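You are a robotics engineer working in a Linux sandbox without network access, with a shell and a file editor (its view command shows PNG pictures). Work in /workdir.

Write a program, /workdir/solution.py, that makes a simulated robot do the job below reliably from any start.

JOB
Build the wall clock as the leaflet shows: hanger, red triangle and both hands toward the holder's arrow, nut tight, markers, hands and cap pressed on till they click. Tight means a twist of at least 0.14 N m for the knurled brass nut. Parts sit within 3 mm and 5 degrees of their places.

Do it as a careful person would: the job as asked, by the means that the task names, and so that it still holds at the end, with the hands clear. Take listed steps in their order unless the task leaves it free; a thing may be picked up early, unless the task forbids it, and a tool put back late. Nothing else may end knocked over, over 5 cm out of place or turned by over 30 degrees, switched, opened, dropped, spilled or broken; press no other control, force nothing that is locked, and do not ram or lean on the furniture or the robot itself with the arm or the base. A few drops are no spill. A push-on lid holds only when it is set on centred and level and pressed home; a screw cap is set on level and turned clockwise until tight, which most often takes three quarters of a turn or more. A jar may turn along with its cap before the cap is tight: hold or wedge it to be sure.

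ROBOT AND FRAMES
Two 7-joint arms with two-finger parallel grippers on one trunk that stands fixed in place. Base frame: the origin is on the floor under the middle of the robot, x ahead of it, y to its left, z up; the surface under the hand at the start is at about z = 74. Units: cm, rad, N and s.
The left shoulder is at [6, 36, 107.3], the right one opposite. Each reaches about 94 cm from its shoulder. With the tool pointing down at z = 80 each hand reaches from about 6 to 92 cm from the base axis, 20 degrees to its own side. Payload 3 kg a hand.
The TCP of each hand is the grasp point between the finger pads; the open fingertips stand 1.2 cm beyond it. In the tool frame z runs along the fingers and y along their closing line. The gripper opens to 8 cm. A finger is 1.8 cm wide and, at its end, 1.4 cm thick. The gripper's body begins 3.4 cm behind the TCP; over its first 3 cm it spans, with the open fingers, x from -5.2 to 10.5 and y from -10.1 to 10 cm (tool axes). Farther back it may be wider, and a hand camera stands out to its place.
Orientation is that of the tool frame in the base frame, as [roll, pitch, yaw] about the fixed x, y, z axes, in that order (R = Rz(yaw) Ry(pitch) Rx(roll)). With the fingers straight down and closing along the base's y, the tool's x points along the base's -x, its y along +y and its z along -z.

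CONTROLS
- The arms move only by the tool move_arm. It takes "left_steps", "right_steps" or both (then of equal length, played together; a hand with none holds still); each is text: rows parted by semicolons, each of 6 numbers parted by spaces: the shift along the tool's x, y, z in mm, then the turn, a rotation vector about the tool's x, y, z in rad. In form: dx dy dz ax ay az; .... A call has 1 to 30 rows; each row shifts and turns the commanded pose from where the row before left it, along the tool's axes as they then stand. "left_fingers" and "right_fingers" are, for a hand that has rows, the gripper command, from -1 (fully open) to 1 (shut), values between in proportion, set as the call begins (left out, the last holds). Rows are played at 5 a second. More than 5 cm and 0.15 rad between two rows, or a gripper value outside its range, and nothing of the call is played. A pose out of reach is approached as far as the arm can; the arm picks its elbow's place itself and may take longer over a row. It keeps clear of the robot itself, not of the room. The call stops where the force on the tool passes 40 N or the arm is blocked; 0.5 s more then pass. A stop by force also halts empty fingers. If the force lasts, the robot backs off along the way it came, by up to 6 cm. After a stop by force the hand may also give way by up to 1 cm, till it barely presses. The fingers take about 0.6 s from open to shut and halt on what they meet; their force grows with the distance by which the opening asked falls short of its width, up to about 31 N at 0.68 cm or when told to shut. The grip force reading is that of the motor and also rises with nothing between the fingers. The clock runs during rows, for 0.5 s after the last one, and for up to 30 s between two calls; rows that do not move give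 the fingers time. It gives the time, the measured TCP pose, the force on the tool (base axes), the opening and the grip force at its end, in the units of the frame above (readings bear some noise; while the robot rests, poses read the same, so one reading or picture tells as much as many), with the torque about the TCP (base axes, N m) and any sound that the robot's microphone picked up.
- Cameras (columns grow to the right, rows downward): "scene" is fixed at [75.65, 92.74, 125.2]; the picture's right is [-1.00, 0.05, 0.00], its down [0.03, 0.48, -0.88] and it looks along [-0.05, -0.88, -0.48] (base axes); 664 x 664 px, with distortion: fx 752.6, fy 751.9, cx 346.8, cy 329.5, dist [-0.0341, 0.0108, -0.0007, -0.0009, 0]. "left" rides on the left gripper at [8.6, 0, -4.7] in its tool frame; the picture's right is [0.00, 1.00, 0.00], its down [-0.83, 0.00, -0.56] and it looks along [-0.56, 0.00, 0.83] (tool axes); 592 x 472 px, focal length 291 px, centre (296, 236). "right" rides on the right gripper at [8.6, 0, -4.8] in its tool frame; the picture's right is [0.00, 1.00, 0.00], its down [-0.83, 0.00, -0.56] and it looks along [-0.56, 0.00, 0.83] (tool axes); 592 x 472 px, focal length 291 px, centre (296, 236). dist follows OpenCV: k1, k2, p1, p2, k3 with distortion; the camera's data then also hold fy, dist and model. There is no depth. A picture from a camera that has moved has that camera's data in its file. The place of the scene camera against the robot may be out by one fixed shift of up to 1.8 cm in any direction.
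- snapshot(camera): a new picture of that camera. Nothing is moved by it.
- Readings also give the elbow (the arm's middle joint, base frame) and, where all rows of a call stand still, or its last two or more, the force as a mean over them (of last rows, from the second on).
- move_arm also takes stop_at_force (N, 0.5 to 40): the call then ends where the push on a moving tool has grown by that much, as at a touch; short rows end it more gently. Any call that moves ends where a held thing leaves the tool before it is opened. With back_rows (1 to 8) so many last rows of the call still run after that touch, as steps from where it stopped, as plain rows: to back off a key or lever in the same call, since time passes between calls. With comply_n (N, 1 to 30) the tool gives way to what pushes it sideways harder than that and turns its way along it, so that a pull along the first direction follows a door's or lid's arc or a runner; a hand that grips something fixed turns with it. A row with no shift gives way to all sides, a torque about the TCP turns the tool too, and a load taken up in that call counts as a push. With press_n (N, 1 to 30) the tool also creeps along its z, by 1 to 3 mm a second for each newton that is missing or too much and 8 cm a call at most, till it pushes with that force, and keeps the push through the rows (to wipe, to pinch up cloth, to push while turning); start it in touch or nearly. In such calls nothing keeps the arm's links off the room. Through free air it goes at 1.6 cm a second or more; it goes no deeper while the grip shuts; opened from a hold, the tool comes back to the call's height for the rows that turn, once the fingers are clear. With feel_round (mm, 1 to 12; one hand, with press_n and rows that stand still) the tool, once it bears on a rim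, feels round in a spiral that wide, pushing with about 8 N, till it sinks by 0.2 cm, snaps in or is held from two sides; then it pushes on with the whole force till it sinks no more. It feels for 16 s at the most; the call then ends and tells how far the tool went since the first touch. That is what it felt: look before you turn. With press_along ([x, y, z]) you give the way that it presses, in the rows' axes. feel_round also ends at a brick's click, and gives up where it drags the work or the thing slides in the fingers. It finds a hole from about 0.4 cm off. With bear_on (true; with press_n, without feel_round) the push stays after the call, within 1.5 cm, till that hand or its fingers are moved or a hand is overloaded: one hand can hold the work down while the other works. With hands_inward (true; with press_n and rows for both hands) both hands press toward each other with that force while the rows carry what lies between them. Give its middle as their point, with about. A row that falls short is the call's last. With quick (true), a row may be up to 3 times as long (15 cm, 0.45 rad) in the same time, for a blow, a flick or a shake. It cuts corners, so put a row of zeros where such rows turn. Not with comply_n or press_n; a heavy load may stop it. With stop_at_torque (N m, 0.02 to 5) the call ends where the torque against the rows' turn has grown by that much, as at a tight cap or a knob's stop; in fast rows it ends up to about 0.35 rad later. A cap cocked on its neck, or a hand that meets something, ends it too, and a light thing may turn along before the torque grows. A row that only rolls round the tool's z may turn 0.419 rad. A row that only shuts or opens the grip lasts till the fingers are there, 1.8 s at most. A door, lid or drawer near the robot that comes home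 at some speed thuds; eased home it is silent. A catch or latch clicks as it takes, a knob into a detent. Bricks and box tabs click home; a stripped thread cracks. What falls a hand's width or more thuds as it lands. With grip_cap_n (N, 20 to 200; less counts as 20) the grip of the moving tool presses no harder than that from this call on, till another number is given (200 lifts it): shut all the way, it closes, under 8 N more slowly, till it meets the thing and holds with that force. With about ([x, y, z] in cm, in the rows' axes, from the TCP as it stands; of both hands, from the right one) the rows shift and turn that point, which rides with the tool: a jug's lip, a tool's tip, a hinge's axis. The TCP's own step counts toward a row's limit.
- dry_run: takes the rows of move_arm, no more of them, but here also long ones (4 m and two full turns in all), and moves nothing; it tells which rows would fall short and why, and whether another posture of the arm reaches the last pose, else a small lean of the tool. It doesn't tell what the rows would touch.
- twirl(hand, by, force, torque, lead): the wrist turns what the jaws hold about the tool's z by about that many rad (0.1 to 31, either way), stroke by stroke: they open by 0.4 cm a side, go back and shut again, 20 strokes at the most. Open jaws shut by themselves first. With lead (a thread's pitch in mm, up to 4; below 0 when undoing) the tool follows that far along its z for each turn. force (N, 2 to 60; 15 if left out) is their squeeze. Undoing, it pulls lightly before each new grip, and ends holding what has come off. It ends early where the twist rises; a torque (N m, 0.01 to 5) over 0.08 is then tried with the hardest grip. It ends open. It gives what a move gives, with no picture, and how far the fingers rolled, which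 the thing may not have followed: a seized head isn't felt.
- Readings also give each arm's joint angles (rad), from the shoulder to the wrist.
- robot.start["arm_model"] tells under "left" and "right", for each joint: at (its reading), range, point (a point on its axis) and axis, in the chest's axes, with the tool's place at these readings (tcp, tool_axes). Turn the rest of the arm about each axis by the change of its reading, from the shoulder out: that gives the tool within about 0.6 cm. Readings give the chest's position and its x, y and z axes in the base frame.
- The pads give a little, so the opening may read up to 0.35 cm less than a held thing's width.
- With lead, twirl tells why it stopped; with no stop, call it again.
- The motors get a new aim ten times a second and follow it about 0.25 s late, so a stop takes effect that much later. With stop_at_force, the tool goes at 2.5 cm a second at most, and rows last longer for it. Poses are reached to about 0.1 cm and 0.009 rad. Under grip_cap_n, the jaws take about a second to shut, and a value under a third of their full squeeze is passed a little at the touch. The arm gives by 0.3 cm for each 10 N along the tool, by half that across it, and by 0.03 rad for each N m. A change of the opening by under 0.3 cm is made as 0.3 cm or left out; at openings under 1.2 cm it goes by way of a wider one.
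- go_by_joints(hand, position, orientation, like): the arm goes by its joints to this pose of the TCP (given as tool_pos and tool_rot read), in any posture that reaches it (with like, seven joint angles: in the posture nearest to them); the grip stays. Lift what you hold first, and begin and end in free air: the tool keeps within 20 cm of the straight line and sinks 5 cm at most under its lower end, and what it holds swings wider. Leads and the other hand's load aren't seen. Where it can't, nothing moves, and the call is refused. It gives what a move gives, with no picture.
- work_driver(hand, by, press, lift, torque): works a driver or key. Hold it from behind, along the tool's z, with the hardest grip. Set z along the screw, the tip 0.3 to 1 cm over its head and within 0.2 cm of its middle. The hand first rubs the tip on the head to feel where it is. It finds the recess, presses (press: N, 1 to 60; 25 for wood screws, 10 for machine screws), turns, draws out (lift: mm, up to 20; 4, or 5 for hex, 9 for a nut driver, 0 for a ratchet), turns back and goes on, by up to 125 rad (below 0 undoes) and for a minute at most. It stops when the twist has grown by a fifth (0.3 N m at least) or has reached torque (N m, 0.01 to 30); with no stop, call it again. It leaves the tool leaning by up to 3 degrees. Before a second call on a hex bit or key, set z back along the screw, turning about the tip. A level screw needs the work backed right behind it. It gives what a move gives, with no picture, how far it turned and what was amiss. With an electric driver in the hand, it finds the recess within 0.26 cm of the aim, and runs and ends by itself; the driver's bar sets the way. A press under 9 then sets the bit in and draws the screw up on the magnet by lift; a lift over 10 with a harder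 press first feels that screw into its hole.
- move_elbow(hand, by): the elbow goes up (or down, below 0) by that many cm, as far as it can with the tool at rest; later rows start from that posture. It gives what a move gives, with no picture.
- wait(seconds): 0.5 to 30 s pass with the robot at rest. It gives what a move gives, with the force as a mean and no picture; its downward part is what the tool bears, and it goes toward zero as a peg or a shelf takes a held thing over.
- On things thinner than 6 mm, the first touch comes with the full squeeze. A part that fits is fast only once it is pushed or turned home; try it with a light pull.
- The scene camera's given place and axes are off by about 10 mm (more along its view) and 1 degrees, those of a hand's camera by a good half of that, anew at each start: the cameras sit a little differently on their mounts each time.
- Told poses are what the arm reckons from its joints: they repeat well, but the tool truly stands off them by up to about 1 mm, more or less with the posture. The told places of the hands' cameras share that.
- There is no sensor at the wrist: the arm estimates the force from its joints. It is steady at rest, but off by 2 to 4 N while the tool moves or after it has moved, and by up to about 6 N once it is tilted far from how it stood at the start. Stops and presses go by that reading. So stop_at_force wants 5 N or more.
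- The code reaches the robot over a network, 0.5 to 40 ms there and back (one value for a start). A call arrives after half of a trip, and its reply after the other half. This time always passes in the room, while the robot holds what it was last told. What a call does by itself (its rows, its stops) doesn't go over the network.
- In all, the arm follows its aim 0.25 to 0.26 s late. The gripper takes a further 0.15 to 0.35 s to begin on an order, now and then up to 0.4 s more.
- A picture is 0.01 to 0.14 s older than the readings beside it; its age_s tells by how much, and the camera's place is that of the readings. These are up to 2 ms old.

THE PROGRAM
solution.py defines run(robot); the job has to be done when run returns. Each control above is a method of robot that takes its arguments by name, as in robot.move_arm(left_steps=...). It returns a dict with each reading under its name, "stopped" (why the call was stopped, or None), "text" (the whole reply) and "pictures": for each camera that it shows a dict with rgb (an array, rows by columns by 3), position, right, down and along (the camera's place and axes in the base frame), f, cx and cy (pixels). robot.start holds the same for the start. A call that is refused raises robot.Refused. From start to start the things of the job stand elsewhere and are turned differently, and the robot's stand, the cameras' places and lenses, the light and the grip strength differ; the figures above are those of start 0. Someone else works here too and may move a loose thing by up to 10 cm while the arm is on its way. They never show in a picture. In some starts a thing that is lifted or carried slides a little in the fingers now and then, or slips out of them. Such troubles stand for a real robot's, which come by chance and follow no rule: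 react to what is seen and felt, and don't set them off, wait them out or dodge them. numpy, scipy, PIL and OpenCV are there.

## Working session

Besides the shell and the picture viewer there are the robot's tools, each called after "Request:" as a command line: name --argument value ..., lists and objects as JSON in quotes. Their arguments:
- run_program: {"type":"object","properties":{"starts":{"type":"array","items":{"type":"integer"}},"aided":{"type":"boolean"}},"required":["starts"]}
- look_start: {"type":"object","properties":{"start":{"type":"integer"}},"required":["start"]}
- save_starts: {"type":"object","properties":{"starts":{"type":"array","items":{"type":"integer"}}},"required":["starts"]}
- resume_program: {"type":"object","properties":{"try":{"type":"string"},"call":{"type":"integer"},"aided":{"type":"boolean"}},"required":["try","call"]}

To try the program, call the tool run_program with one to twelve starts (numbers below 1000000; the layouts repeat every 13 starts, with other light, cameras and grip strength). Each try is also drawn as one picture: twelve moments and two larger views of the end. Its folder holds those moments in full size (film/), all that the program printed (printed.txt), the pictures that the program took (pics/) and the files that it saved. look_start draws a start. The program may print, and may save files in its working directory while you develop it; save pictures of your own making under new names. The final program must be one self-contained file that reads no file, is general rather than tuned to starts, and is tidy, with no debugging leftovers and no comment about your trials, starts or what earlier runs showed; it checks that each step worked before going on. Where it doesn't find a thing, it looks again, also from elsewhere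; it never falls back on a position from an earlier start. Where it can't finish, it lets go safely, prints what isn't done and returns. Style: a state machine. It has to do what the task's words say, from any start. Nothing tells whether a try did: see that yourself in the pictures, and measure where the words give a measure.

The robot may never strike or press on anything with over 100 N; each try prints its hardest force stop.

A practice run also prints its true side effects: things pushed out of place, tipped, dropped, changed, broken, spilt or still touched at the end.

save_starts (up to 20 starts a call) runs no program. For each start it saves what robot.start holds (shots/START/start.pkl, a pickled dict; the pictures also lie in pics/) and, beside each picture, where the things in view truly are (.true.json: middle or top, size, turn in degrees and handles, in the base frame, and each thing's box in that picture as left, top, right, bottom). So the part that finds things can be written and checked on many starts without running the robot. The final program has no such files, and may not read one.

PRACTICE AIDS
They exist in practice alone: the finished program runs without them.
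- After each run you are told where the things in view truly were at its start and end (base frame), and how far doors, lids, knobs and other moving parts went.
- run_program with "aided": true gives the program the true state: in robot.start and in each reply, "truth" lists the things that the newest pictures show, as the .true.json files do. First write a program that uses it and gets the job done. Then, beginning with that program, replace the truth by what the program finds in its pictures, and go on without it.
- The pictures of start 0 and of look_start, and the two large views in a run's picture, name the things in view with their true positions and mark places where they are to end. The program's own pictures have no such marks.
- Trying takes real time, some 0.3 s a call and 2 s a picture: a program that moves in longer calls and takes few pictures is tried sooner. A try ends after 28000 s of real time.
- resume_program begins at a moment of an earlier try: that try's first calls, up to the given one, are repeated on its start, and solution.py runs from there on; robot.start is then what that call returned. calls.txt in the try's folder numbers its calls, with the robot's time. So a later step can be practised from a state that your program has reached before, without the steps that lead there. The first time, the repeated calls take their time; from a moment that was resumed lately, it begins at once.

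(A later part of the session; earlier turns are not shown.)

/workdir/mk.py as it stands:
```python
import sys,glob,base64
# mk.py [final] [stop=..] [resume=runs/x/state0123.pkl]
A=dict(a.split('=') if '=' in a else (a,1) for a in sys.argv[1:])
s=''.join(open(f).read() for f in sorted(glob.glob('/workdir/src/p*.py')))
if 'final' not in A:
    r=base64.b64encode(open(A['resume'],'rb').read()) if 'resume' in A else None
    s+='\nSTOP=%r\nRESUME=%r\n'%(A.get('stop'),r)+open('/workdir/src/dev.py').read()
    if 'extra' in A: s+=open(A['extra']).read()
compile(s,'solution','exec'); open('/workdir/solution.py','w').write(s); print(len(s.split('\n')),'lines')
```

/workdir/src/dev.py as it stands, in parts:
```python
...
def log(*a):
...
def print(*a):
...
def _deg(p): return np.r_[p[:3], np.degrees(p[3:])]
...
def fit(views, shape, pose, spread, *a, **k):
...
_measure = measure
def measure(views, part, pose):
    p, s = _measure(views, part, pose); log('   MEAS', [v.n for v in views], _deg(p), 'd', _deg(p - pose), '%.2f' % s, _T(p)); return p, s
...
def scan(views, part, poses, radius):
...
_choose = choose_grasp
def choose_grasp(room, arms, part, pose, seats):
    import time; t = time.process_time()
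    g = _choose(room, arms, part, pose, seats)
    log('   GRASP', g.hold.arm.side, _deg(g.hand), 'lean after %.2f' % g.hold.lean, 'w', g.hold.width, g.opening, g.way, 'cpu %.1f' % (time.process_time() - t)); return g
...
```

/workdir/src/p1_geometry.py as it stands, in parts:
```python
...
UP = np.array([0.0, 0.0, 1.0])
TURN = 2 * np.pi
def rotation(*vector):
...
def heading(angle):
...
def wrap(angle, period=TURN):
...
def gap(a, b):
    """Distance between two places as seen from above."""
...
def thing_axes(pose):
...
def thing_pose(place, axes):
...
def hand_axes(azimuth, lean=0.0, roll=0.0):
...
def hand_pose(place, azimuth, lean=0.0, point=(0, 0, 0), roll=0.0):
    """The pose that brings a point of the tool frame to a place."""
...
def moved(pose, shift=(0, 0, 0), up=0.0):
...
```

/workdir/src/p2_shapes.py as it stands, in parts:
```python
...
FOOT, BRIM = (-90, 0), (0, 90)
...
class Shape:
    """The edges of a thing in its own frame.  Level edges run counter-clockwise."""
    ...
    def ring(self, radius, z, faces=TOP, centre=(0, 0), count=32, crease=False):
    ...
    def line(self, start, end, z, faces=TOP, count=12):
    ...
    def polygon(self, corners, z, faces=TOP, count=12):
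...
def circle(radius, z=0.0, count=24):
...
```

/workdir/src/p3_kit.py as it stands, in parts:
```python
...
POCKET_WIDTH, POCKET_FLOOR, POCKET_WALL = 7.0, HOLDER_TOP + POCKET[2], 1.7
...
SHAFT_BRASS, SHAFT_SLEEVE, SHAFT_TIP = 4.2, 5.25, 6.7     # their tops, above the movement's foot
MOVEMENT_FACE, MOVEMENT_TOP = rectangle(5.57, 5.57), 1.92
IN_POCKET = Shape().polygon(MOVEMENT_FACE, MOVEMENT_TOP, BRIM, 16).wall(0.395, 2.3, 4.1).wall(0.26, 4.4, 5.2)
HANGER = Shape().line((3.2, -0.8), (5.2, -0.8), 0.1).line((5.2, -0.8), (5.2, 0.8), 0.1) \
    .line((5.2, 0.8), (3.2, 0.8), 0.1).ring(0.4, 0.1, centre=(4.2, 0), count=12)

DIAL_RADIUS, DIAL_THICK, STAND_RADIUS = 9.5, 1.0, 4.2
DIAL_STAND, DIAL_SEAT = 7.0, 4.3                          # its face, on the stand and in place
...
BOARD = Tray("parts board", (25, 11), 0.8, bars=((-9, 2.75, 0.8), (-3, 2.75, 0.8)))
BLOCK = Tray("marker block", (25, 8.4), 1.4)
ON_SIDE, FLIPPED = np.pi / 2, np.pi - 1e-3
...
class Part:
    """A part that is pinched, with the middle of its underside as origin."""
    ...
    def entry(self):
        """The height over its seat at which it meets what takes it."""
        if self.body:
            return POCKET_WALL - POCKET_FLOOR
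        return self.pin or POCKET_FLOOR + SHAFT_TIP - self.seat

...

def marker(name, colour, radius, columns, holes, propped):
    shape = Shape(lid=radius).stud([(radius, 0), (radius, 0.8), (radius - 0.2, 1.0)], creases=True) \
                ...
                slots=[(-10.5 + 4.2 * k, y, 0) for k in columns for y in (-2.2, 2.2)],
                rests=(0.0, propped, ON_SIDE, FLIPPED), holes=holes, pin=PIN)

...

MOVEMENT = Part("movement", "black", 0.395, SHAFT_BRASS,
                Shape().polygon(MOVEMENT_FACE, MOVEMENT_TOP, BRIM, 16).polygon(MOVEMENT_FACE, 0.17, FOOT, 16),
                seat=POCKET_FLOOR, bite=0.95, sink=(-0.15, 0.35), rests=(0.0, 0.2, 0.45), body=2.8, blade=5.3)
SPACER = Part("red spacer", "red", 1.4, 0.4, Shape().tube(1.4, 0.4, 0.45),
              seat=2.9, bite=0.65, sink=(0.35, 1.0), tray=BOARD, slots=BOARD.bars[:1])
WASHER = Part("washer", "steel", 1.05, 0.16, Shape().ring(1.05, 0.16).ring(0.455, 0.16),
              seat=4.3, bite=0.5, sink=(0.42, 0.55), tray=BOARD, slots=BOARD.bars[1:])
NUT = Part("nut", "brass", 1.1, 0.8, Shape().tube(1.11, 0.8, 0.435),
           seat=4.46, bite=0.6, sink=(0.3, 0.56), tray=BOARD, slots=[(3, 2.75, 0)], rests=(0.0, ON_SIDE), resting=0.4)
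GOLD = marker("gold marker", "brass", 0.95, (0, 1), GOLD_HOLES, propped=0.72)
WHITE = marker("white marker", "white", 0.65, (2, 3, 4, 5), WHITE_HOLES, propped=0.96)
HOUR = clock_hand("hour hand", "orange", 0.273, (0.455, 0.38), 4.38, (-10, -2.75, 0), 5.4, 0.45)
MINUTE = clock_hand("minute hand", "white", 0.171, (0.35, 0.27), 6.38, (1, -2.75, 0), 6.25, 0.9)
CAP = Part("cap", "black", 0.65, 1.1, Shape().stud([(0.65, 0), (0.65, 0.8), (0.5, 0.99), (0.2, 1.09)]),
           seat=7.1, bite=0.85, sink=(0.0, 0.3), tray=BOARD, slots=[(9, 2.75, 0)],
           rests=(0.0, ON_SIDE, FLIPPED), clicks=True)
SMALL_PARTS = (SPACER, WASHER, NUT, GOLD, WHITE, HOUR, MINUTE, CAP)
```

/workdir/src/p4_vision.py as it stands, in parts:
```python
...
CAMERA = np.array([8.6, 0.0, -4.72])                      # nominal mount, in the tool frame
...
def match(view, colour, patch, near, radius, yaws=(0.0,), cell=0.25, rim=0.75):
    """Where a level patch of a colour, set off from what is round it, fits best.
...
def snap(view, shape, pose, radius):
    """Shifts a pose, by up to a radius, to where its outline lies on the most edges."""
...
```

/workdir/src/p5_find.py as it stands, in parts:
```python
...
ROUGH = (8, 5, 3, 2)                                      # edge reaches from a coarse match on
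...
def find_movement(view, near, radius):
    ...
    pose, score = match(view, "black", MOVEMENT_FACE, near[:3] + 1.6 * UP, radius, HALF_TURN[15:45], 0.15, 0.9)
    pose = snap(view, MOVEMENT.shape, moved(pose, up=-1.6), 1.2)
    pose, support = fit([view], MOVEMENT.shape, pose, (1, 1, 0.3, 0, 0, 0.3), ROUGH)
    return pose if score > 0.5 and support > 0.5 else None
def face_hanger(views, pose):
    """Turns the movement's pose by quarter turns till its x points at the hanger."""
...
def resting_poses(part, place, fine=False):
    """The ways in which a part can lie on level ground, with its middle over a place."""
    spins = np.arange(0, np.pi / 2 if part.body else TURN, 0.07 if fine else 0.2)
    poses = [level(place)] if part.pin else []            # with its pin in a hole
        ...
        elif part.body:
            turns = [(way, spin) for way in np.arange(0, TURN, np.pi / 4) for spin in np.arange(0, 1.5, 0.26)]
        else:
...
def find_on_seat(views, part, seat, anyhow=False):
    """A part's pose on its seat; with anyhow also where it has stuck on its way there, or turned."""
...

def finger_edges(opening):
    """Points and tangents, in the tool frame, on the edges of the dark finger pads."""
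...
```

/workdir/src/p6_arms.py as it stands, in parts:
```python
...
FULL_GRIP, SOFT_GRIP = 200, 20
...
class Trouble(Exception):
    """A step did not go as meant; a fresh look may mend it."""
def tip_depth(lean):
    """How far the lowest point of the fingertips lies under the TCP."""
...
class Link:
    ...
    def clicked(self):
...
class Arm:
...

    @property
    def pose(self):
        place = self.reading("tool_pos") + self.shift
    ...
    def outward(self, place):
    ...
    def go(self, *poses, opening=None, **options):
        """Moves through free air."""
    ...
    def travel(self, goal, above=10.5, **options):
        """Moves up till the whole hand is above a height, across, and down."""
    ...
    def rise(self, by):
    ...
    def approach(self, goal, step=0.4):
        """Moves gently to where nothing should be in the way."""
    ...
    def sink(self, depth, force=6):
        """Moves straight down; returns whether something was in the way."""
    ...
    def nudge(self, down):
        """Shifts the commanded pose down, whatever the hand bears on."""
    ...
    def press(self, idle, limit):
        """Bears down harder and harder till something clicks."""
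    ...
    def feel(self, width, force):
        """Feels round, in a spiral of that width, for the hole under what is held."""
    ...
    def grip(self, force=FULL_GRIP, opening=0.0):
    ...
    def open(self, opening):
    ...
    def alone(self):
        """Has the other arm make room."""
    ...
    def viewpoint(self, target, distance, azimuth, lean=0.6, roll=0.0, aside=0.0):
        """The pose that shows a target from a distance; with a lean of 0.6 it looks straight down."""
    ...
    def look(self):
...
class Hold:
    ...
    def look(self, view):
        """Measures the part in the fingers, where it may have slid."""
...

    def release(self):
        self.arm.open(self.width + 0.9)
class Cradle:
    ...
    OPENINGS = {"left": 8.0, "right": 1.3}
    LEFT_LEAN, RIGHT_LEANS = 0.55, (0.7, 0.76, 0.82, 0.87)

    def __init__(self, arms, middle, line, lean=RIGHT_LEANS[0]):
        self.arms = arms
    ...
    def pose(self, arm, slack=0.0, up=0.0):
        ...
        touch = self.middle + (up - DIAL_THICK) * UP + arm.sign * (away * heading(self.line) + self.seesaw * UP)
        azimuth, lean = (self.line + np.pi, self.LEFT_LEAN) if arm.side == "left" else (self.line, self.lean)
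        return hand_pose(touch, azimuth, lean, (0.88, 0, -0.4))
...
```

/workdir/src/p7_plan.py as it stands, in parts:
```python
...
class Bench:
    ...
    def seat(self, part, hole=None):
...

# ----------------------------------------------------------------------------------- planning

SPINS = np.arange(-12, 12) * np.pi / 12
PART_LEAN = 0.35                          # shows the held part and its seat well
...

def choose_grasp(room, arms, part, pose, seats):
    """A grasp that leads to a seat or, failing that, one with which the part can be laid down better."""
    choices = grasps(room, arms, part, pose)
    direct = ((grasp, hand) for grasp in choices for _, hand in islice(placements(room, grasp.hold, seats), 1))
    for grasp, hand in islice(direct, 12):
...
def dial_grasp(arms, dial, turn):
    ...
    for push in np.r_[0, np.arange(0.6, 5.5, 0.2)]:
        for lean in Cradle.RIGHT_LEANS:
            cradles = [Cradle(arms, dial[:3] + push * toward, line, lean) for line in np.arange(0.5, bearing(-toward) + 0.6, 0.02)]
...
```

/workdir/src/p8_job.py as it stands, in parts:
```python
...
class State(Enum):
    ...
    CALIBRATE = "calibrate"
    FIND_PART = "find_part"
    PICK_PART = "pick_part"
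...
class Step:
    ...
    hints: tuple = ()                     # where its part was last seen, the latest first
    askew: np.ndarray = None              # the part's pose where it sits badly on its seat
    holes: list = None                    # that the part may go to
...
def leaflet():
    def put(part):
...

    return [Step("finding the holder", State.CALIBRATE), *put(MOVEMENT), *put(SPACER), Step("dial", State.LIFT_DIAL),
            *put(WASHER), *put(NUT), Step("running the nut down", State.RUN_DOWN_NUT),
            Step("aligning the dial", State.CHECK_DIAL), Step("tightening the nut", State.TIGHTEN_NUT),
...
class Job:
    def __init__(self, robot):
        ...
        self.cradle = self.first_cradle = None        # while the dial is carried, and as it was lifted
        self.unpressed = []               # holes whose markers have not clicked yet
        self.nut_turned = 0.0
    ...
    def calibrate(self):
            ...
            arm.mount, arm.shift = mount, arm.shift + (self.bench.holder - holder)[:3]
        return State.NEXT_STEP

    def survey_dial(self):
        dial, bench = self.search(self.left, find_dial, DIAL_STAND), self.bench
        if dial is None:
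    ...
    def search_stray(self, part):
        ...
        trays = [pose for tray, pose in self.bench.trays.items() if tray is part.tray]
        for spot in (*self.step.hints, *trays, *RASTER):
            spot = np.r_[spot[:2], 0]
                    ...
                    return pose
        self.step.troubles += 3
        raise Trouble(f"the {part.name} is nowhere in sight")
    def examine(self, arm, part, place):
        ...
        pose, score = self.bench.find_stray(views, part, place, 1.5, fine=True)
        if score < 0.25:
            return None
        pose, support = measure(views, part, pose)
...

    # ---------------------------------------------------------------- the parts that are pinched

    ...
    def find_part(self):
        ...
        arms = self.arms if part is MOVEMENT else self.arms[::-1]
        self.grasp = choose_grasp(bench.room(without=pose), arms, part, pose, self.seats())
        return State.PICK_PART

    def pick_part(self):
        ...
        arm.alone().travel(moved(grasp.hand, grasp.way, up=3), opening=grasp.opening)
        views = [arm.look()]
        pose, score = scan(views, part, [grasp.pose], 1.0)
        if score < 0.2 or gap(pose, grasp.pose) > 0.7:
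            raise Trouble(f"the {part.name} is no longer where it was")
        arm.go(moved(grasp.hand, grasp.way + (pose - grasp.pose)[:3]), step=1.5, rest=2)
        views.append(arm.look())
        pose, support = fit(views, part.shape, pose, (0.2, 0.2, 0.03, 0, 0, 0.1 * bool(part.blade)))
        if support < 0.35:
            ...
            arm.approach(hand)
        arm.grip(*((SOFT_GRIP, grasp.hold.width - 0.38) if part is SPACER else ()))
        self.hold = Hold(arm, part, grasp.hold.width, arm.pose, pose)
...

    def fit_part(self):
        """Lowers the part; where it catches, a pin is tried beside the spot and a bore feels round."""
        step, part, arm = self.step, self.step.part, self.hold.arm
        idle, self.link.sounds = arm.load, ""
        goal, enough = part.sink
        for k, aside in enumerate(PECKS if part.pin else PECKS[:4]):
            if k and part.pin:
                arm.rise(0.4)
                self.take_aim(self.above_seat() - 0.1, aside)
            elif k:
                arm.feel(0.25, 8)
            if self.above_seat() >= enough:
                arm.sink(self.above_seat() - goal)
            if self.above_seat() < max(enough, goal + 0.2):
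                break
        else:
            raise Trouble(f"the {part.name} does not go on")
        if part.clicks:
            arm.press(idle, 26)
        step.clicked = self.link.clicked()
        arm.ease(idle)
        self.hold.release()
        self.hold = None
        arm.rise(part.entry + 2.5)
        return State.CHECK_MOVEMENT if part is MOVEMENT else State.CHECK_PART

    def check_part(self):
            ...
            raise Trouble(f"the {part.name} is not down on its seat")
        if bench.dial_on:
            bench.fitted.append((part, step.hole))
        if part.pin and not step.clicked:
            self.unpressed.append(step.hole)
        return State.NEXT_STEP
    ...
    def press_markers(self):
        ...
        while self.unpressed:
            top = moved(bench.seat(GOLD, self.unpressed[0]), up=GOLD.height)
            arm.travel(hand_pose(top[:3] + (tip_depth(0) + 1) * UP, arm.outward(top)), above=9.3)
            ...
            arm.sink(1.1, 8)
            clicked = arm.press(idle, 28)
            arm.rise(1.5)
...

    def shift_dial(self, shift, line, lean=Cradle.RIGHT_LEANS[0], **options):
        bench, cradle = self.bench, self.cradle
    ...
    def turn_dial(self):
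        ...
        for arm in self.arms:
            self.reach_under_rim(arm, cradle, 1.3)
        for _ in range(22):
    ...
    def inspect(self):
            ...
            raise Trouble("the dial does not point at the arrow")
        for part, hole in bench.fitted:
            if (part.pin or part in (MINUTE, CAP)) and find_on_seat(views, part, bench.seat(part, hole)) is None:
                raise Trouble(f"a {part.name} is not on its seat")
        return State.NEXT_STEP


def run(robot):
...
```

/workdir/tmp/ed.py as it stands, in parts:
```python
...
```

```bash
cd /workdir && f=runs/031_start16/log.txt; grep "^   #\(87\|98\|109\|110\|11[0-9]\) " $f | cut -c1-230; grep -n "SPACER" src_old/*.py | cut -c1-200; grep -h -A12 "STATE pick_part red" runs/027_start*/log.txt | grep "grip_cap\|op 2\.[0-6]" | cut -c1-130 | head -24
```

```text
   #87 r 8 [84.52 -0.53  2.72] F [ 0.7  0.7 -1.3] tz 0.01 op 2.2 20.0 grip_cap_n=20 right=0.4 STOP stopped in row 2 (right hand): the held thing left the tool; the commanded pose is now the measured one
   #98 r 8 [84.47 -0.55  2.73] F [ 1.4 -0.4 -0.5] tz 0.05 op 2.2 19.9 grip_cap_n=20 right=0.4 STOP stopped in row 5 (right hand): the held thing left the tool; the commanded pose is now the measured one
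   #109 r 8 [84.46 -0.49  2.7 ] F [ 1.3 -1.6 -1.1] tz 0.06 op 2.51 3.8 grip_cap_n=20 right=0.4
   #110 r 4 [84.44 -0.49  4.65] F [ 0.5 -0.4 -1.5] tz 0.0 op 2.51 4.1
   #111 dry_run every row is in reach
   #112 r 18 [72.91 15.08 10.79] F [ 2.2 -1.1 -0.3] tz 0.07 op 2.51 3.5
   #114 r 5 [73.02 15.22  9.15] F [ 1.5 -0.4 -1.5] tz 0.17 op 2.51 3.7
   #116 r 3 [73.07 15.1   8.97] F [ 1.8 -0.1 -1.1] tz 0.22 op 2.51 4.1
   #117 r 30 [72.98 15.09  5.12] F [ 1.6 -0.6  0.8] tz 0.06 op 2.57 7.7 stop_at_force=6
   #118 r 10 [73.04 15.09  4.38] F [ 0.8 -1.4  4.6] tz -0.06 op 2.57 7.0 stop_at_force=6
   #119 r 3 [73.03 15.06  4.39] F [ 1.8 -0.8  2.8] tz -0.01 op 2.57 7.7
src_old/p3_kit.py:82:SPACER = Part("red spacer", "red", 1.4, 0.4, Shape().tube(1.4, 0.4, 0.45), BOARD,
src_old/p8_job.py:39:    return [Step("finding the holder", State.CALIBRATE), Step("movement", State.PICK_MOVEMENT), put(SPACER),
src_old/p8_job.py:404:        arm.grip(SOFT_GRIP if part is SPACER else FULL_GRIP)
src_old/p8_job.py:555:DEPTHS = {SPACER.name: (0.35, 1.0), WASHER.name: (0.42, 0.55), NUT.name: (0.3, 0.56), GOLD.name: (0.1, 0.4),
```

```bash
cd /workdir && for s in 14 16 17 20; do grep -A40 "STATE.*red spacer" runs/027_start$s/log.txt | grep "op 2\.[0-6]\|op [01]\.\|PRINT" | head -5 | cut -c1-200; echo; done
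```

```text
   #77 r 8 [86.16 -9.24 76.59] F [ 0.3 -0.4  0.1] tz -0.02 op 2.38 17.2 grip_cap_n=20 right=1.0
   #78 r 3 [86.16 -9.26 79.05] F [ 0.  -1.5 -0.4] tz -0.07 op 2.38 17.3
   #79 r 13 [72.98 14.92 84.55] F [ 0.5 -0.4 -0.9] tz 0.09 op 2.38 17.4
   #81 r 4 [73.23 15.22 83.12] F [-1.1 -0.6 -0.9] tz 0.05 op 2.38 16.5
   #83 r 3 [73.31 15.09 82.94] F [-0.1 -0.7  1.1] tz 0.05 op 2.38 17.0

   #77 r 8 [84.47 -0.56 76.68] F [0.9 0.1 1. ] tz -0.18 op 2.4 15.4 grip_cap_n=20 right=1.0
   #78 r 3 [84.45 -0.54 79.07] F [ 1.5 -1.   0.3] tz 0.05 op 2.4 15.4
   #79 r 11 [73.87 13.83 85.44] F [ 1.5  0.  -1.7] tz 0.19 op 1.28 0.0 STOP stopped in row 8 (right hand): the held thing left the tool; the commanded pose is now the measured one
PRINT red spacer: the right arm was stopped: stopped in row 8 (right hand): the held thing left the tool; the commanded pose is now the measured one
PRINT red spacer: the red spacer is not in sight

   #77 r 8 [79.99 -9.6  76.65] F [-1.1 -1.2 -0.1] tz 0.04 op 2.39 17.8 grip_cap_n=20 right=1.0
   #78 r 3 [79.98 -9.61 79.19] F [-2.1  0.6  0.2] tz -0.02 op 2.39 17.2
   #79 r 13 [73.16 14.9  84.53] F [ 0.4 -0.2  0.5] tz 0.06 op 2.39 17.5
   #81 r 4 [73.01 15.1  83.05] F [-0.2  0.5  0.3] tz -0.04 op 2.39 17.5
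   #83 r 3 [73.03 14.89 82.89] F [-0.9 -0.1  0.5] tz 0.03 op 2.39 17.3

   #78 r 8 [85.21 -5.92 76.56] F [-0.3  0.4  2.5] tz 0.08 op 2.32 21.9 grip_cap_n=20 right=1.0
   #79 r 3 [85.22 -5.86 79.04] F [-1.   2.1  0.4] tz 0.02 op 2.32 22.2
   #80 r 12 [73.02 14.82 84.48] F [-1.7  0.1  0.8] tz 0.03 op 2.32 22.2
   #82 r 4 [73.13 14.87 83.05] F [-1.2  1.1  2.8] tz 0.03 op 2.32 22.2
   #84 r 3 [73.21 14.86 82.75] F [-0.8  0.3  2.6] tz 0.03 op 2.32 21.7
```

```bash
cd /workdir && ls runs/031_start19/state09[5-7]*; cat > tmp/x4.py <<'E'

def HOOK(job, name):
    if name != 'check_part': return None
    arm = job.right
    def see():
        v = arm.look(); p = find_on_seat([v], HOUR, job.bench.seat(HOUR), anyhow=True); print('HOUR', None if p is None else _deg(p))
    hand = moved(arm.pose, up=-4.65)
    see()
    arm.approach(hand); arm.grip()
    shaft = job.bench.seat(HOUR)
    for k in range(5):
        now = arm.pose; off = rotation(0, 0, 0.05) @ (now[:3] - shaft[:3])
        arm.go(np.r_[shaft[:3] + off, now[3] + 0.05, now[4:]], step=1, rest=2)
    arm.open(2.4); arm.rise(4.65); see()
    arm.approach(moved(arm.pose, up=-4.65)); arm.grip()
    for k in range(14):
        arm.nudge(-0.12)
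    see()
    arm.open(2.4); arm.rise(3); see()
    return State.DONE
E
python mk.py resume=runs/031_start19/state0970.pkl extra=tmp/x4.py
```

```text
runs/031_start19/state0952.pkl
runs/031_start19/state0958.pkl
runs/031_start19/state0970.pkl
runs/031_start19/state0971.pkl
runs/031_start19/state0972.pkl
runs/031_start19/state0979.pkl
2127 lines
```

Request:
resume_program --try "031_start19" --call 970 --aided true

```text
start 19: the program ran to its end; ended at 1516 s after 33 calls; force stops 0; side effects: none; picture: runs/032_start19/film.png
truly, at the start (base frame, cm): clock movement middle [88.9, 35.9, 77.4], turned -14.0 degrees; red rubber spacer middle [81.8, -10.6, 75.8], turned -93.0 degrees; blue resin dial middle [62.0, 43.3, 80.5], turned -105.0 degrees; steel washer middle [81.5, -16.6, 75.7], turned -93.0 degrees; knurled brass nut middle [81.2, -22.6, 75.2], turned -93.0 degrees; large gold marker middle [59.7, -4.2, 75.6], turned -83.0 degrees; large gold marker middle [60.2, -8.4, 75.6], turned -83.0 degrees; large gold marker middle [64.1, -3.7, 75.6], turned -83.0 degrees; large gold marker middle [64.6, -7.9, 75.6], turned -83.0 degrees; small white marker middle [60.7, -12.6, 75.6], turned -83.0 degrees; small white marker middle [61.2, -16.8, 75.6], turned -83.0 degrees; small white marker middle [61.7, -20.9, 75.6], turned -83.0 degrees; small white marker middle [62.1, -25.1, 75.6], turned -83.0 degrees; small white marker middle [65.1, -12.1, 75.6], turned -83.0 degrees; small white marker middle [65.5, -16.3, 75.6], turned -83.0 degrees; small white marker middle [66.0, -20.4, 75.6], turned -83.0 degrees
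truly, at the end (base frame, cm): clock movement middle [74.1, 15.0, 78.3], turned -90.0 degrees; blue resin dial middle [72.9, 15.1, 77.8], turned -92.0 degrees; steel washer middle [72.8, 15.0, 78.4], turned -79.0 degrees; knurled brass nut middle [72.9, 15.0, 78.9], turned -102.0 degrees; large gold marker middle [80.7, 14.8, 78.5], turned -59.0 degrees; large gold marker middle [72.7, 7.3, 78.5], turned -71.0 degrees; large gold marker middle [73.1, 22.8, 78.5], turned -55.0 degrees; large gold marker middle [65.1, 15.3, 78.5], turned -61.0 degrees; small white marker middle [78.6, 18.8, 79.2], turned -153.0 degrees; small white marker middle [79.5, 11.0, 78.5], turned -63.0 degrees; small white marker middle [76.6, 8.2, 78.5], turned -71.0 degrees; small white marker middle [66.2, 19.1, 78.5], turned -67.0 degrees; small white marker middle [77.0, 21.7, 78.5], turned -57.0 degrees; small white marker middle [69.2, 21.9, 78.5], turned -64.0 degrees; small white marker middle [68.8, 8.4, 78.5], turned -71.0 degrees; small white marker middle [66.0, 11.3, 78.5], turned -52.0 degrees
HOUR [ 73.14  15.13   5.74  -0.04   2.17 -17.18]
HOUR [ 73.01  15.03   5.7   -0.45   1.44 -15.1 ]
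HOUR [ 73.11  15.03   7.06  -0.37  -0.57 -14.17]
HOUR [ 72.96  15.1    5.85   0.48   2.35 -17.26]
not done: hour hand, minute hand, cap, last inspection
```

```bash
cd /workdir && grep "#\|PRINT" runs/032_start19/log.txt | cut -c1-140
```

```text
PRINT HOUR [ 73.14  15.13   5.74  -0.04   2.17 -17.18]
   #972 r 13 [73.   14.99  7.  ] F [ 1.5 -0.8  1.5] tz 0.35 op 2.34 0.1 stop_at_force=12
   #973 r 8 [73.   14.99  7.  ] F [ 1.4 -0.3  1.5] tz 0.41 op 1.25 21.8 grip_cap_n=200 right=1.0
   #974 r 3 [73.   14.99  7.  ] F [ 0.8 -0.5  1.6] tz 0.34 op 1.22 22.0
   #975 r 3 [73.01 14.98  7.  ] F [-0.2 -0.6  0.4] tz 0.19 op 1.22 21.9
   #976 r 3 [73.01 14.98  7.  ] F [-0.6 -0.8  0.1] tz 0.27 op 1.22 22.2
   #977 r 3 [73.   14.99  7.  ] F [-5.1 -2.7 -0.2] tz 0.21 op 1.22 22.0
   #978 r 3 [73.   14.99  7.  ] F [-6.1 -0.8 -0.4] tz 0.0 op 1.22 21.9
   #979 r 4 [72.99 14.99  7.  ] F [-1.5  0.5 -0.3] tz 0.09 op 2.44 0.2 right=0.4
   #980 r 5 [73.06 14.97 11.66] F [ 0.7  1.  -0.1] tz 0.0 op 2.44 0.1
PRINT HOUR [ 73.01  15.03   5.7   -0.45   1.44 -15.1 ]
   #982 r 13 [73.08 14.98  7.01] F [-2.   0.8  0.5] tz 0.14 op 2.44 0.1 stop_at_force=12
   #983 r 8 [73.03 15.02  7.02] F [-1.8  1.6  0.3] tz 0.24 op 1.25 21.8 grip_cap_n=200 right=1.0
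   #984 r 3 [73.03 15.01  7.02] F [-0.8 -0.3 -1.1] tz 0.23 op 1.25 22.0
   #985 r 3 [73.04 15.03  7.16] F [-0.2  0.1 -3.5] tz 0.09 op 1.25 21.6
   #986 r 3 [73.06 15.04  7.34] F [ 0.6  0.3 -4.5] tz 0.15 op 1.25 22.1
   #987 r 3 [73.05 15.05  7.39] F [-0.4  0.1 -4.8] tz 0.14 op 1.25 22.6
   #988 r 3 [73.05 15.    7.5 ] F [ 0.1  0.  -5.1] tz 0.01 op 1.25 21.4
   #989 r 3 [73.05 15.    7.66] F [ 0.1 -0.5 -4.9] tz 0.08 op 1.25 21.8
   #990 r 3 [73.04 14.99  7.73] F [ 0.2 -1.  -5.4] tz 0.07 op 1.25 22.0
   #991 r 3 [73.05 15.03  7.87] F [ 1.2 -0.2 -4.8] tz 0.07 op 1.25 21.7
   #992 r 3 [73.08 14.94  7.98] F [ 1.  -0.4 -5. ] tz 0.08 op 1.25 22.1
   #993 r 3 [73.12 14.97  8.1 ] F [ 0.5 -0.1 -5. ] tz 0.02 op 1.25 21.7
   #994 r 3 [73.09 15.    8.22] F [ 0.2  0.1 -4.9] tz 0.06 op 1.25 22.5
   #995 r 3 [73.09 15.03  8.32] F [ 0.5  0.1 -5.1] tz 0.05 op 1.25 21.4
   #996 r 3 [73.05 14.99  8.45] F [ 2.8  0.5 -5. ] tz 0.17 op 1.25 22.1
   #997 r 3 [73.08 15.04  8.57] F [ 2.   0.8 -4.7] tz 0.13 op 1.25 21.8
PRINT HOUR [ 73.11  15.03   7.06  -0.37  -0.57 -14.17]
   #999 r 4 [73.08 15.05  8.59] F [ 0.8 -0.2  2.3] tz 0.17 op 2.44 0.0 right=0.4
   #1000 r 4 [73.08 14.96 11.71] F [ 0.7 -0.9  2. ] tz 0.15 op 2.44 0.0
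PRINT HOUR [ 72.96  15.1    5.85   0.48   2.35 -17.26]
   #1002 r 7 [72.42 13.94 18.96] F [3.2 0.1 1.3] tz 0.19 op 2.44 0.1
   #1003 r 22 [ 50.28 -50.03  27.92] F [ 2.5 -1.   1.2] tz 0.06 op 2.44 0.1
PRINT not done: hour hand, minute hand, cap, last inspection
```

```bash
cd /workdir && cat > tmp/e.py <<'E'
exec(open('tmp/ed.py').read())
# cradle
sub('p6','    LEFT_LEAN, RIGHT_LEANS = 0.55, (0.7, 0.76, 0.82, 0.87)','    LEAN = 0.55')
sub('p6','line, lean=RIGHT_LEANS[0]):','line, lean=LEAN):')
sub('p6','self.LEFT_LEAN','self.LEAN')
sub('p7','for lean in Cradle.RIGHT_LEANS:','for lean in (Cradle.LEAN, 0.62, 0.7, 0.76, 0.82, 0.87):')
sub('p8','lean=Cradle.RIGHT_LEANS[0],','lean=Cradle.LEAN,')
sub('p8','self.reach_under_rim(arm, cradle, 1.3)','self.reach_under_rim(arm, cradle, 1.5)')
# kit
between('p3','HANGER = Shape()','DIAL_RADIUS, DIAL_THICK','''

def movement_case():
    return Shape().polygon(MOVEMENT_FACE, MOVEMENT_TOP, BRIM, 16).polygon(MOVEMENT_FACE, 0.17, FOOT, 16)


def with_hanger(shape):
    corners = [(3.2, -0.8), (5.2, -0.8), (5.2, 0.8), (3.2, 0.8)]
    for start, end in zip(corners, corners[1:]):
        shape.line(start, end, 0.1)
    return shape.ring(0.4, 0.1, centre=(4.2, 0), count=12)


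CASE, HANGER = movement_case(), with_hanger(Shape())

''')
between('p3','MOVEMENT = Part(','SPACER = Part','''MOVEMENT = Part("movement", "black", 0.395, SHAFT_BRASS, with_hanger(movement_case()),
                seat=POCKET_FLOOR, bite=0.95, sink=(-0.15, 0.35), rests=(0.0, 0.2, 0.45), body=2.8, blade=5.3)
''')
between('p3','        if self.body:\n            return np.array([(x, y, 0) for x, y in MOVEMENT_FACE]','    @property\n    def skin','''        return np.vstack([self.shape.points, circle(self.radius), -self.pin * UP])

''')
sub('p3','def marker(name, colour, radius, columns, holes, propped):','def marker(name, colour, radius, columns, holes, propped):')
sub('p3','rests=(0.0, propped, ON_SIDE, FLIPPED), holes','rests=(0.0, *propped, ON_SIDE, FLIPPED), holes')
sub('p3','propped=0.72','propped=[0.72]')
sub('p3','propped=0.96','propped=[0.96, 2.36]')
sub('p3','rests=(0.0, ON_SIDE, FLIPPED), clicks=True)\nSMALL','rests=(0.0, ON_SIDE, 2.25, 2.7, FLIPPED), clicks=True)\nSMALL')
# finding
sub('p5','snap(view, MOVEMENT.shape, moved(pose, up=-1.6), 1.2)','snap(view, CASE, moved(pose, up=-1.6), 1.2)')
sub('p5','fit([view], MOVEMENT.shape, pose, (1, 1, 0.3','fit([view], CASE, pose, (1, 1, 0.3')
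sub('p5','spins = np.arange(0, np.pi / 2 if part.body else TURN, 0.07 if fine else 0.2)','spins = np.arange(0, TURN, 0.07 if fine else 0.2)')
sub('p5','for spin in np.arange(0, 1.5, 0.26)]','for spin in np.arange(24) * TURN / 24]')
between('p5','def measure(','def finger_edges','''def swivelled(pose, hinge):
    """The poses to which a part may slide between pads that close along a hinge."""
    return [thing_pose(pose[:3], rotation(*tip * hinge) @ thing_axes(pose) @ rotation(0, 0, turn))
            for tip in np.linspace(-0.36, 0.36, 7) for turn in np.linspace(-0.6, 0.6, 31)]


def measure(views, part, pose):
    """Measures a part that may have slid.  It tilts only if the edges ask for it; one view can't tell its height."""
    best, support = fit(views, part.shape, pose, (0.08, 0.08, 0, 0, 0, 0.05 * bool(part.blade)), (3, 2, 1.5))
    margin = 0.1 if gap(best, pose) < 0.15 else 0.0
    starts = [pose, snap(views[0], part.shape, pose, 0.7)]
    if part.blade:
        starts.append(scan(views, part, swivelled(pose, hand_axes(*views[0].hand[3:])[:, 1]), 0.5)[0])
    spread = (0.3, 0.3, 0.3 * (len(views) > 1), 0.15, 0.15, 0.15 * bool(part.blade))
    for start in starts:
        other, share = fit(views, part.shape, start, spread, ROUGH)
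        if share > support + margin:
            best, support, margin = other, share, 0.0
    return best, support


def find_on_seat(views, part, seat, anyhow=False):
    """A part's pose on its seat; with anyhow also where it has stuck on its way there, or turned far."""
    heights = np.arange(0, part.entry + 0.1, 0.15) if anyhow else part.resting + np.array([0, 0.15, 0.3])
    turns = [0] if not part.blade else np.arange(-31, 32) * 0.1 if anyhow else np.arange(-12, 13) * 0.04
    pose, score = scan(views, part, [seat + [0, 0, height, 0, 0, turn] for height in heights for turn in turns], 0.1)
    pose, support = fit(views, part.shape, pose, (0.05, 0.05, 0.15, 0.05, 0.05, 0.1 * bool(part.blade)))
    return pose if score > 0.2 and support > 0.45 else None


''')
# hold
sub('p6','''    def release(self):''','''    def sag(self, by):
        """Notes that the part hangs lower than was thought; in the picture it stays where it is."""
        ray = self.place - CAMERA
        self.place = self.place + ray * by / (-UP @ hand_axes(*self.arm.pose[3:]) @ ray)

    def release(self):''')
# planning
sub('p7','def choose_grasp(room, arms, part, pose, seats):','def choose_grasp(room, arms, part, pose, seats, tried):')
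sub('p7','''    choices = grasps(room, arms, part, pose)
''','''    def failures(grasp):
        return sum(gap(hand, grasp.hand) < 1 and abs(wrap(hand[3] - grasp.hand[3])) < 0.6 for hand in tried)

    choices = sorted(grasps(room, arms, part, pose), key=lambda grasp: failures(grasp) // 2)
''')
# job
sub('p8','    FIND_PART = "find_part"','    SURVEY = "survey"\n    FIND_PART = "find_part"')
sub('p8','    askew: np.ndarray = None ','    tried: tuple = ()                     # the hand\'s poses in the grasps so far\n    askew: np.ndarray = None ')
sub('p8','''    return [Step("finding the holder", State.CALIBRATE), *put(MOVEMENT), *put(SPACER), Step("dial", State.LIFT_DIAL),
''','''    return [Step("finding the holder", State.CALIBRATE), Step("finding the parts", State.SURVEY),
            *put(MOVEMENT), *put(SPACER), Step("dial", State.LIFT_DIAL),
''')
sub('p8','''    def survey_dial(self):''','''    def survey(self):
        for tray in (BOARD, BLOCK):
            if tray not in self.bench.trays:
                self.survey_trays(tray)
        return State.NEXT_STEP

    def survey_dial(self):''')
between('p8','        for spot in (*self.step.hints, *trays, *RASTER):','        self.step.troubles += 3','''        for spot in (*self.step.hints, *self.step.hints[:1], *trays, *RASTER):
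            spot = np.r_[spot[:2], 0]
            arm = min(self.arms, key=lambda arm: gap(arm.shoulder, spot))
            arm.alone().travel(arm.viewpoint(spot - 3 * heading(arm.outward(spot)), 26, arm.outward(spot)), opening=8)
            for suspect in self.bench.suspects(arm.look(), part, spot)[:3]:
                pose = self.examine(arm, part, suspect)
                if pose is not None:
                    return pose
''')
between('p8','        if score < 0.25:\n            return None','    # ---------------------------------------------------------------- the parts','''        if score > 0.25 and part is MOVEMENT:
            pose = face_hanger(views, pose)
        if score <= 0.25 or pose is None:
            return None
        pose, support = measure(views, part, pose)
        return pose if support > 0.6 else None

''')
sub('p7','''

# ----------------------------------------------------------------------------------- planning''','''
    def suspects(self, view, part, spot):
        """The places round a spot where a part seems to lie, the likeliest first."""
        found = [self.find_stray([view], part, spot + (x, y, 0), 3.3) for x, y in product((-9, -3, 3, 9), repeat=2)]
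        places = [pose for pose, score in sorted(found, key=lambda suspect: -suspect[1]) if score > 0.22]
        return [place for k, place in enumerate(places) if all(gap(place, other) > 1.5 for other in places[:k])]


# ----------------------------------------------------------------------------------- planning''')
sub('p8','''self.seats())
        return State.PICK_PART''','''self.seats(), step.tried)
        step.tried += (self.grasp.hand,)
        return State.PICK_PART''')
between('p8','        views = [arm.look()]\n        pose, score = scan(views, part, [grasp.pose], 1.0)','        arm.go(moved(grasp.hand, grasp.way + (pose','''        views, spread = [arm.look()], (0.2, 0.2, 0.03, 0, 0, 0.1 * bool(part.blade))
        pose, support = fit(views, part.shape, grasp.pose, spread)
        if support < 0.7:
            pose, score = scan(views, part, [grasp.pose], 1.0)
            if score < 0.2 or gap(pose, grasp.pose) > 0.7:
                raise Trouble(f"the {part.name} is no longer where it was")
''')
sub('p8','pose, support = fit(views, part.shape, pose, (0.2, 0.2, 0.03, 0, 0, 0.1 * bool(part.blade)))','pose, support = fit(views, part.shape, pose, spread)')
sub('p8','arm.grip(*((SOFT_GRIP, grasp.hold.width - 0.38) if part is SPACER else ()))','arm.grip(opening=grasp.hold.width - 0.38 if part is SPACER else 0)      # rubber has to stay round')
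between('p8','    def fit_part(self):','        step.clicked = self.link.clicked()','''    def fit_part(self):
        """Lowers the part.  Where it catches, one with a bore feels round; another is tried beside the spot."""
        step, part, hold, arm = self.step, self.step.part, self.hold, self.hold.arm
        idle, self.link.sounds = arm.load, ""
        goal, enough = part.sink
        bored = not (part.pin or part.body)
        for k, aside in enumerate(PECKS[:4] if bored else PECKS):
            if k and bored:
                arm.feel(0.25, 8)
            elif k:
                hold.sag(np.clip(self.above_seat() - part.entry, 0, 0.5))
                arm.rise(0.4)
                self.take_aim(self.above_seat() - 0.1, aside)
            if self.above_seat() >= enough:
                arm.sink(self.above_seat() - goal)
            if self.above_seat() < max(enough, goal + 0.2):
                break
        else:
            raise Trouble(f"the {part.name} does not go on")
        if part.clicks and part.blade and not self.link.clicked():
            hold.look(arm.look())
            if abs(wrap(hold.pose[5] - self.bench.seat(part)[5])) > 0.04:
                raise Trouble(f"the {part.name} has turned in the fingers")
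        if part.clicks:
            arm.press(idle, 26)
''')
sub('p8','        self.hold.release()\n        self.hold = None\n        arm.rise(part.entry','        hold.release()\n        self.hold = None\n        arm.rise(part.entry')
sub('p8','self.unpressed.append(step.hole)','self.unpressed.append((part, step.hole))')
sub('p8','self.unpressed = []               # holes whose markers have not clicked yet','self.unpressed = []               # (marker, hole) of those that have not clicked yet')
between('p8','            top = moved(bench.seat(GOLD, self.unpressed[0])','            clicked = arm.press(idle, 28)','''            part, hole = self.unpressed[0]
            seat = bench.seat(part, hole)
            touch = hand_pose(seat[:3] + (part.height + tip_depth(0)) * UP, arm.outward(seat))
            arm.travel(moved(touch, up=1.2), above=9.3)
            idle, self.link.sounds = arm.load, ""
            if not arm.sink(1.7, 8) or arm.pose[2] > touch[2] + 0.45:
                bench.fitted.remove(self.unpressed.pop(0))
                self.step.troubles += 1
                self.steps.insert(0, Step(part.name, State.FIND_PART, part, hints=(seat,)))
                raise Trouble("it is not down in its hole")
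''')
between('p8','        for part, hole in bench.fitted:\n            if (part.pin or part in','        return State.NEXT_STEP\n\n\ndef run','''        for part, hole in bench.fitted:
            if part.pin or part in (MINUTE, CAP):
                pose = find_on_seat(views, part, bench.seat(part, hole))
                if pose is None or abs(wrap(pose[5] - bench.holder[5])) > np.radians(5):
                    raise Trouble(f"a {part.name} is not in its place")
''')
sub('p8','''        if bench.dial_on:
            bench.fitted.append''','''        if part.blade and abs(wrap(pose[5] - bench.holder[5])) > np.radians(5):
            print(f"not done: the {part.name} has clicked on askew")
        if bench.dial_on:
            bench.fitted.append''')
sub('dev','def choose_grasp(room, arms, part, pose, seats):','def choose_grasp(room, arms, part, pose, seats, tried):')
sub('dev','_choose(room, arms, part, pose, seats)','_choose(room, arms, part, pose, seats, tried)')
E
python tmp/e.py && python mk.py && cat > tmp/a3.py <<'E'
exec(open('tmp/h.py').read())
import re
# re-measure all in-hand looks of a run with the present code, from the true-ish prior
OFF={'movement':(1.22,3.35),'spacer':(0,.2),'washer':(0,.08),'nut':(0,.4),'gold':(0,.125),'white':(0,.125),'hour':(1.85,.4),'minute':(2.85,.4),'cap':(0,.55)}
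P=dict(zip(OFF,(MOVEMENT,SPACER,WASHER,NUT,GOLD,WHITE,HOUR,MINUTE,CAP)))
S={}
for run in sys.argv[1:]:
    st=''
    for l in open(rdir(run)+'/log.txt'):
        if l.startswith('STATE'): st=l[6:].split(' call')[0]
        m=re.match(r'\s+MEAS \[(\d+)\] \[(.*?)\] d \[(.*?)\] (\S+)(.*)',l)
        if m and st.startswith('carry'):
            p=np.array(m[2].split(),float); d=np.array(m[3].split(),float); q=p-d; q[3:]=np.radians(q[3:])
            k=[k for k in OFF if k in st][0]
            t=time.process_time(); r,s=measure([ld(run,int(m[1]))],P[k],q); t=time.process_time()-t
            S.setdefault(k,[]).append(round(s,2))
            e=deg(r-q)
            if np.abs(e[:3]).max()>0.12 or np.abs(e[3:]).max()>1.5 or k=='movement': print(run,k,m[1],e.round(2),'%.2f (%s) %.1fs'%(s,m[4],t),m[5])
for k in S: print(k,len(S[k]),np.percentile(S[k],[0,10,50]))
E
python tmp/a3.py 30.17 31.14 31.15 31.16 31.18 31.19 31.21
```

```text
2165 lines
30.17 movement 28 [-0.02 -0.    0.    0.    0.   -0.56] 0.67 (0.91) 0.2s  T movement [74.3, 15.0, 80.9] -90.0 0
30.17 movement 29 [-0.04  0.02  0.    0.    0.   -0.6 ] 0.52 (0.70) 0.2s  T movement [74.1, 15.0, 79.6] -90.0 0
30.17 nut 194 [-0.22 -0.32  0.   -6.02 19.    0.  ] 0.46 (0.88) 0.0s  T dial [73.0, 15.0, 77.8] -91.0 0
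30.17 nut 195 [  0.65  -0.35   0.   -11.39 -24.49   0.  ] 0.46 (0.89) 0.0s  T spacer [73.0, 14.9, 77.1] -50.0 0
31.14 movement 28 [ 0.01 -0.04  0.    0.    0.    0.1 ] 0.72 (0.87) 0.2s  T movement [74.2, 15.0, 81.1] -90.0 0
31.14 movement 29 [-0.02 -0.01  0.    0.    0.   -0.45] 0.69 (0.77) 0.2s  T movement [74.2, 15.1, 79.5] -90.0 0
31.15 movement 33 [ 0.07  0.09  0.    2.87 -1.29 -0.49] 0.70 (0.85) 0.2s  T movement [74.2, 15.1, 81.0] -90.0 0
31.15 movement 34 [ 0.01 -0.02  0.    0.    0.    0.5 ] 0.57 (0.98) 0.2s  T movement [74.2, 15.1, 79.6] -90.0 0
31.15 movement 35 [-0.08 -0.48 -0.    3.    4.99 -0.21] 0.52 (0.83) 0.2s  T movement [74.2, 15.3, 81.2] -89.0 10
31.15 movement 36 [-0.13 -0.13  0.   -5.54  7.48 -0.69] 0.57 (0.81) 0.2s  T movement [74.0, 16.4, 79.6] -89.0 0
31.16 movement 28 [ 0.03  0.02  0.    0.    0.   -0.26] 0.57 (0.85) 0.2s  T movement [74.2, 15.0, 81.0] -90.0 0
31.16 movement 29 [-0.02 -0.05  0.    0.    0.    0.39] 0.68 (0.79) 0.2s  T movement [74.2, 15.0, 79.6] -90.0 0
31.18 movement 28 [-0.06  0.02  0.    0.    0.   -0.18] 0.75 (0.87) 0.2s  T movement [74.1, 15.1, 81.1] -90.0 0
31.18 movement 29 [ 0.    0.01  0.    0.    0.   -0.11] 0.73 (0.94) 0.2s  T movement [74.2, 15.0, 79.5] -90.0 0
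31.19 movement 28 [-0.05  0.05  0.    2.41 -1.52  1.62] 0.69 (0.90) 0.2s  T movement [74.1, 14.9, 81.1] -90.0 0
31.19 movement 29 [ 0.06 -0.09  0.   -1.28 -2.11  0.18] 0.78 (0.94) 0.2s  T movement [74.3, 14.9, 79.5] -90.0 0
31.19 white 118 [ 0.05  0.01  0.   -0.53 -3.88  0.  ] 0.89 (0.78) 0.0s  T marker [79.4, 18.8, 81.0] -58.0 3
31.19 white 198 [  0.06  -0.02   0.   -10.09 -14.47   0.  ] 0.63 (0.44) 0.0s  T marker [79.8, 18.7, 81.8] -161.0 170
31.19 white 229 [0.15 0.1  0.   0.   0.   0.  ] 0.80 (0.80) 0.0s  T marker [66.6, 19.1, 81.0] -69.0 5
31.19 white 238 [ -0.05  -0.07   0.   -10.99   9.92   0.  ] 0.83 (0.81) 0.0s  T marker [66.2, 19.0, 81.2] -67.0 17
31.19 hour 254 [  0.17   0.11   0.     1.91  -2.7  -13.61] 0.88 (0.69) 0.2s  T spacer [73.1, 15.0, 77.1] -76.0 0
31.19 hour 255 [  0.02   0.03   0.     1.83  -1.99 -13.24] 0.85 (0.69) 0.2s  T dial [73.0, 15.0, 77.8] -92.0 0
31.21 movement 28 [ 0.02 -0.02  0.    0.    0.    0.69] 0.61 (0.92) 0.2s  T movement [74.2, 15.0, 81.2] -90.0 0
31.21 movement 29 [ 0.07 -0.18 -0.   -5.2  -1.71  0.33] 0.77 (0.81) 0.2s  T movement [74.2, 15.0, 79.6] -90.0 0
31.21 spacer 35 [-0.08 -0.    0.    6.3   1.95  0.  ] 0.90 (0.79) 0.0s  T spacer [73.0, 15.1, 83.8] -82.0 6
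31.21 spacer 36 [-0.04  0.05  0.    6.    1.95  0.  ] 0.88 (0.76) 0.0s  T spacer [73.1, 15.1, 82.4] -82.0 6
31.21 nut 156 [-0.01 -0.15  0.    7.34  1.42  0.  ] 0.57 (0.89) 0.0s  T dial [73.0, 14.9, 77.8] -91.0 0
31.21 nut 157 [  0.3   -0.07   0.    12.83 -15.69   0.  ] 0.55 (0.86) 0.0s  T dial [73.0, 14.9, 77.8] -91.0 0
31.21 cap 161 [-0.08  0.05  0.    3.68 -0.68  0.  ] 0.96 (0.92) 0.0s  T nut [73.1, 15.0, 78.9] -107.0 0
movement 16 [0.52  0.545 0.685]
spacer 11 [0.66 0.7  0.83]
washer 12 [0.57  0.627 0.765]
nut 18 [0.39 0.46 0.88]
gold 40 [0.74  0.799 0.87 ]
white 85 [0.39  0.724 0.83 ]
hour 6 [0.85  0.865 0.895]
cap 6 [0.81  0.825 0.94 ]
```

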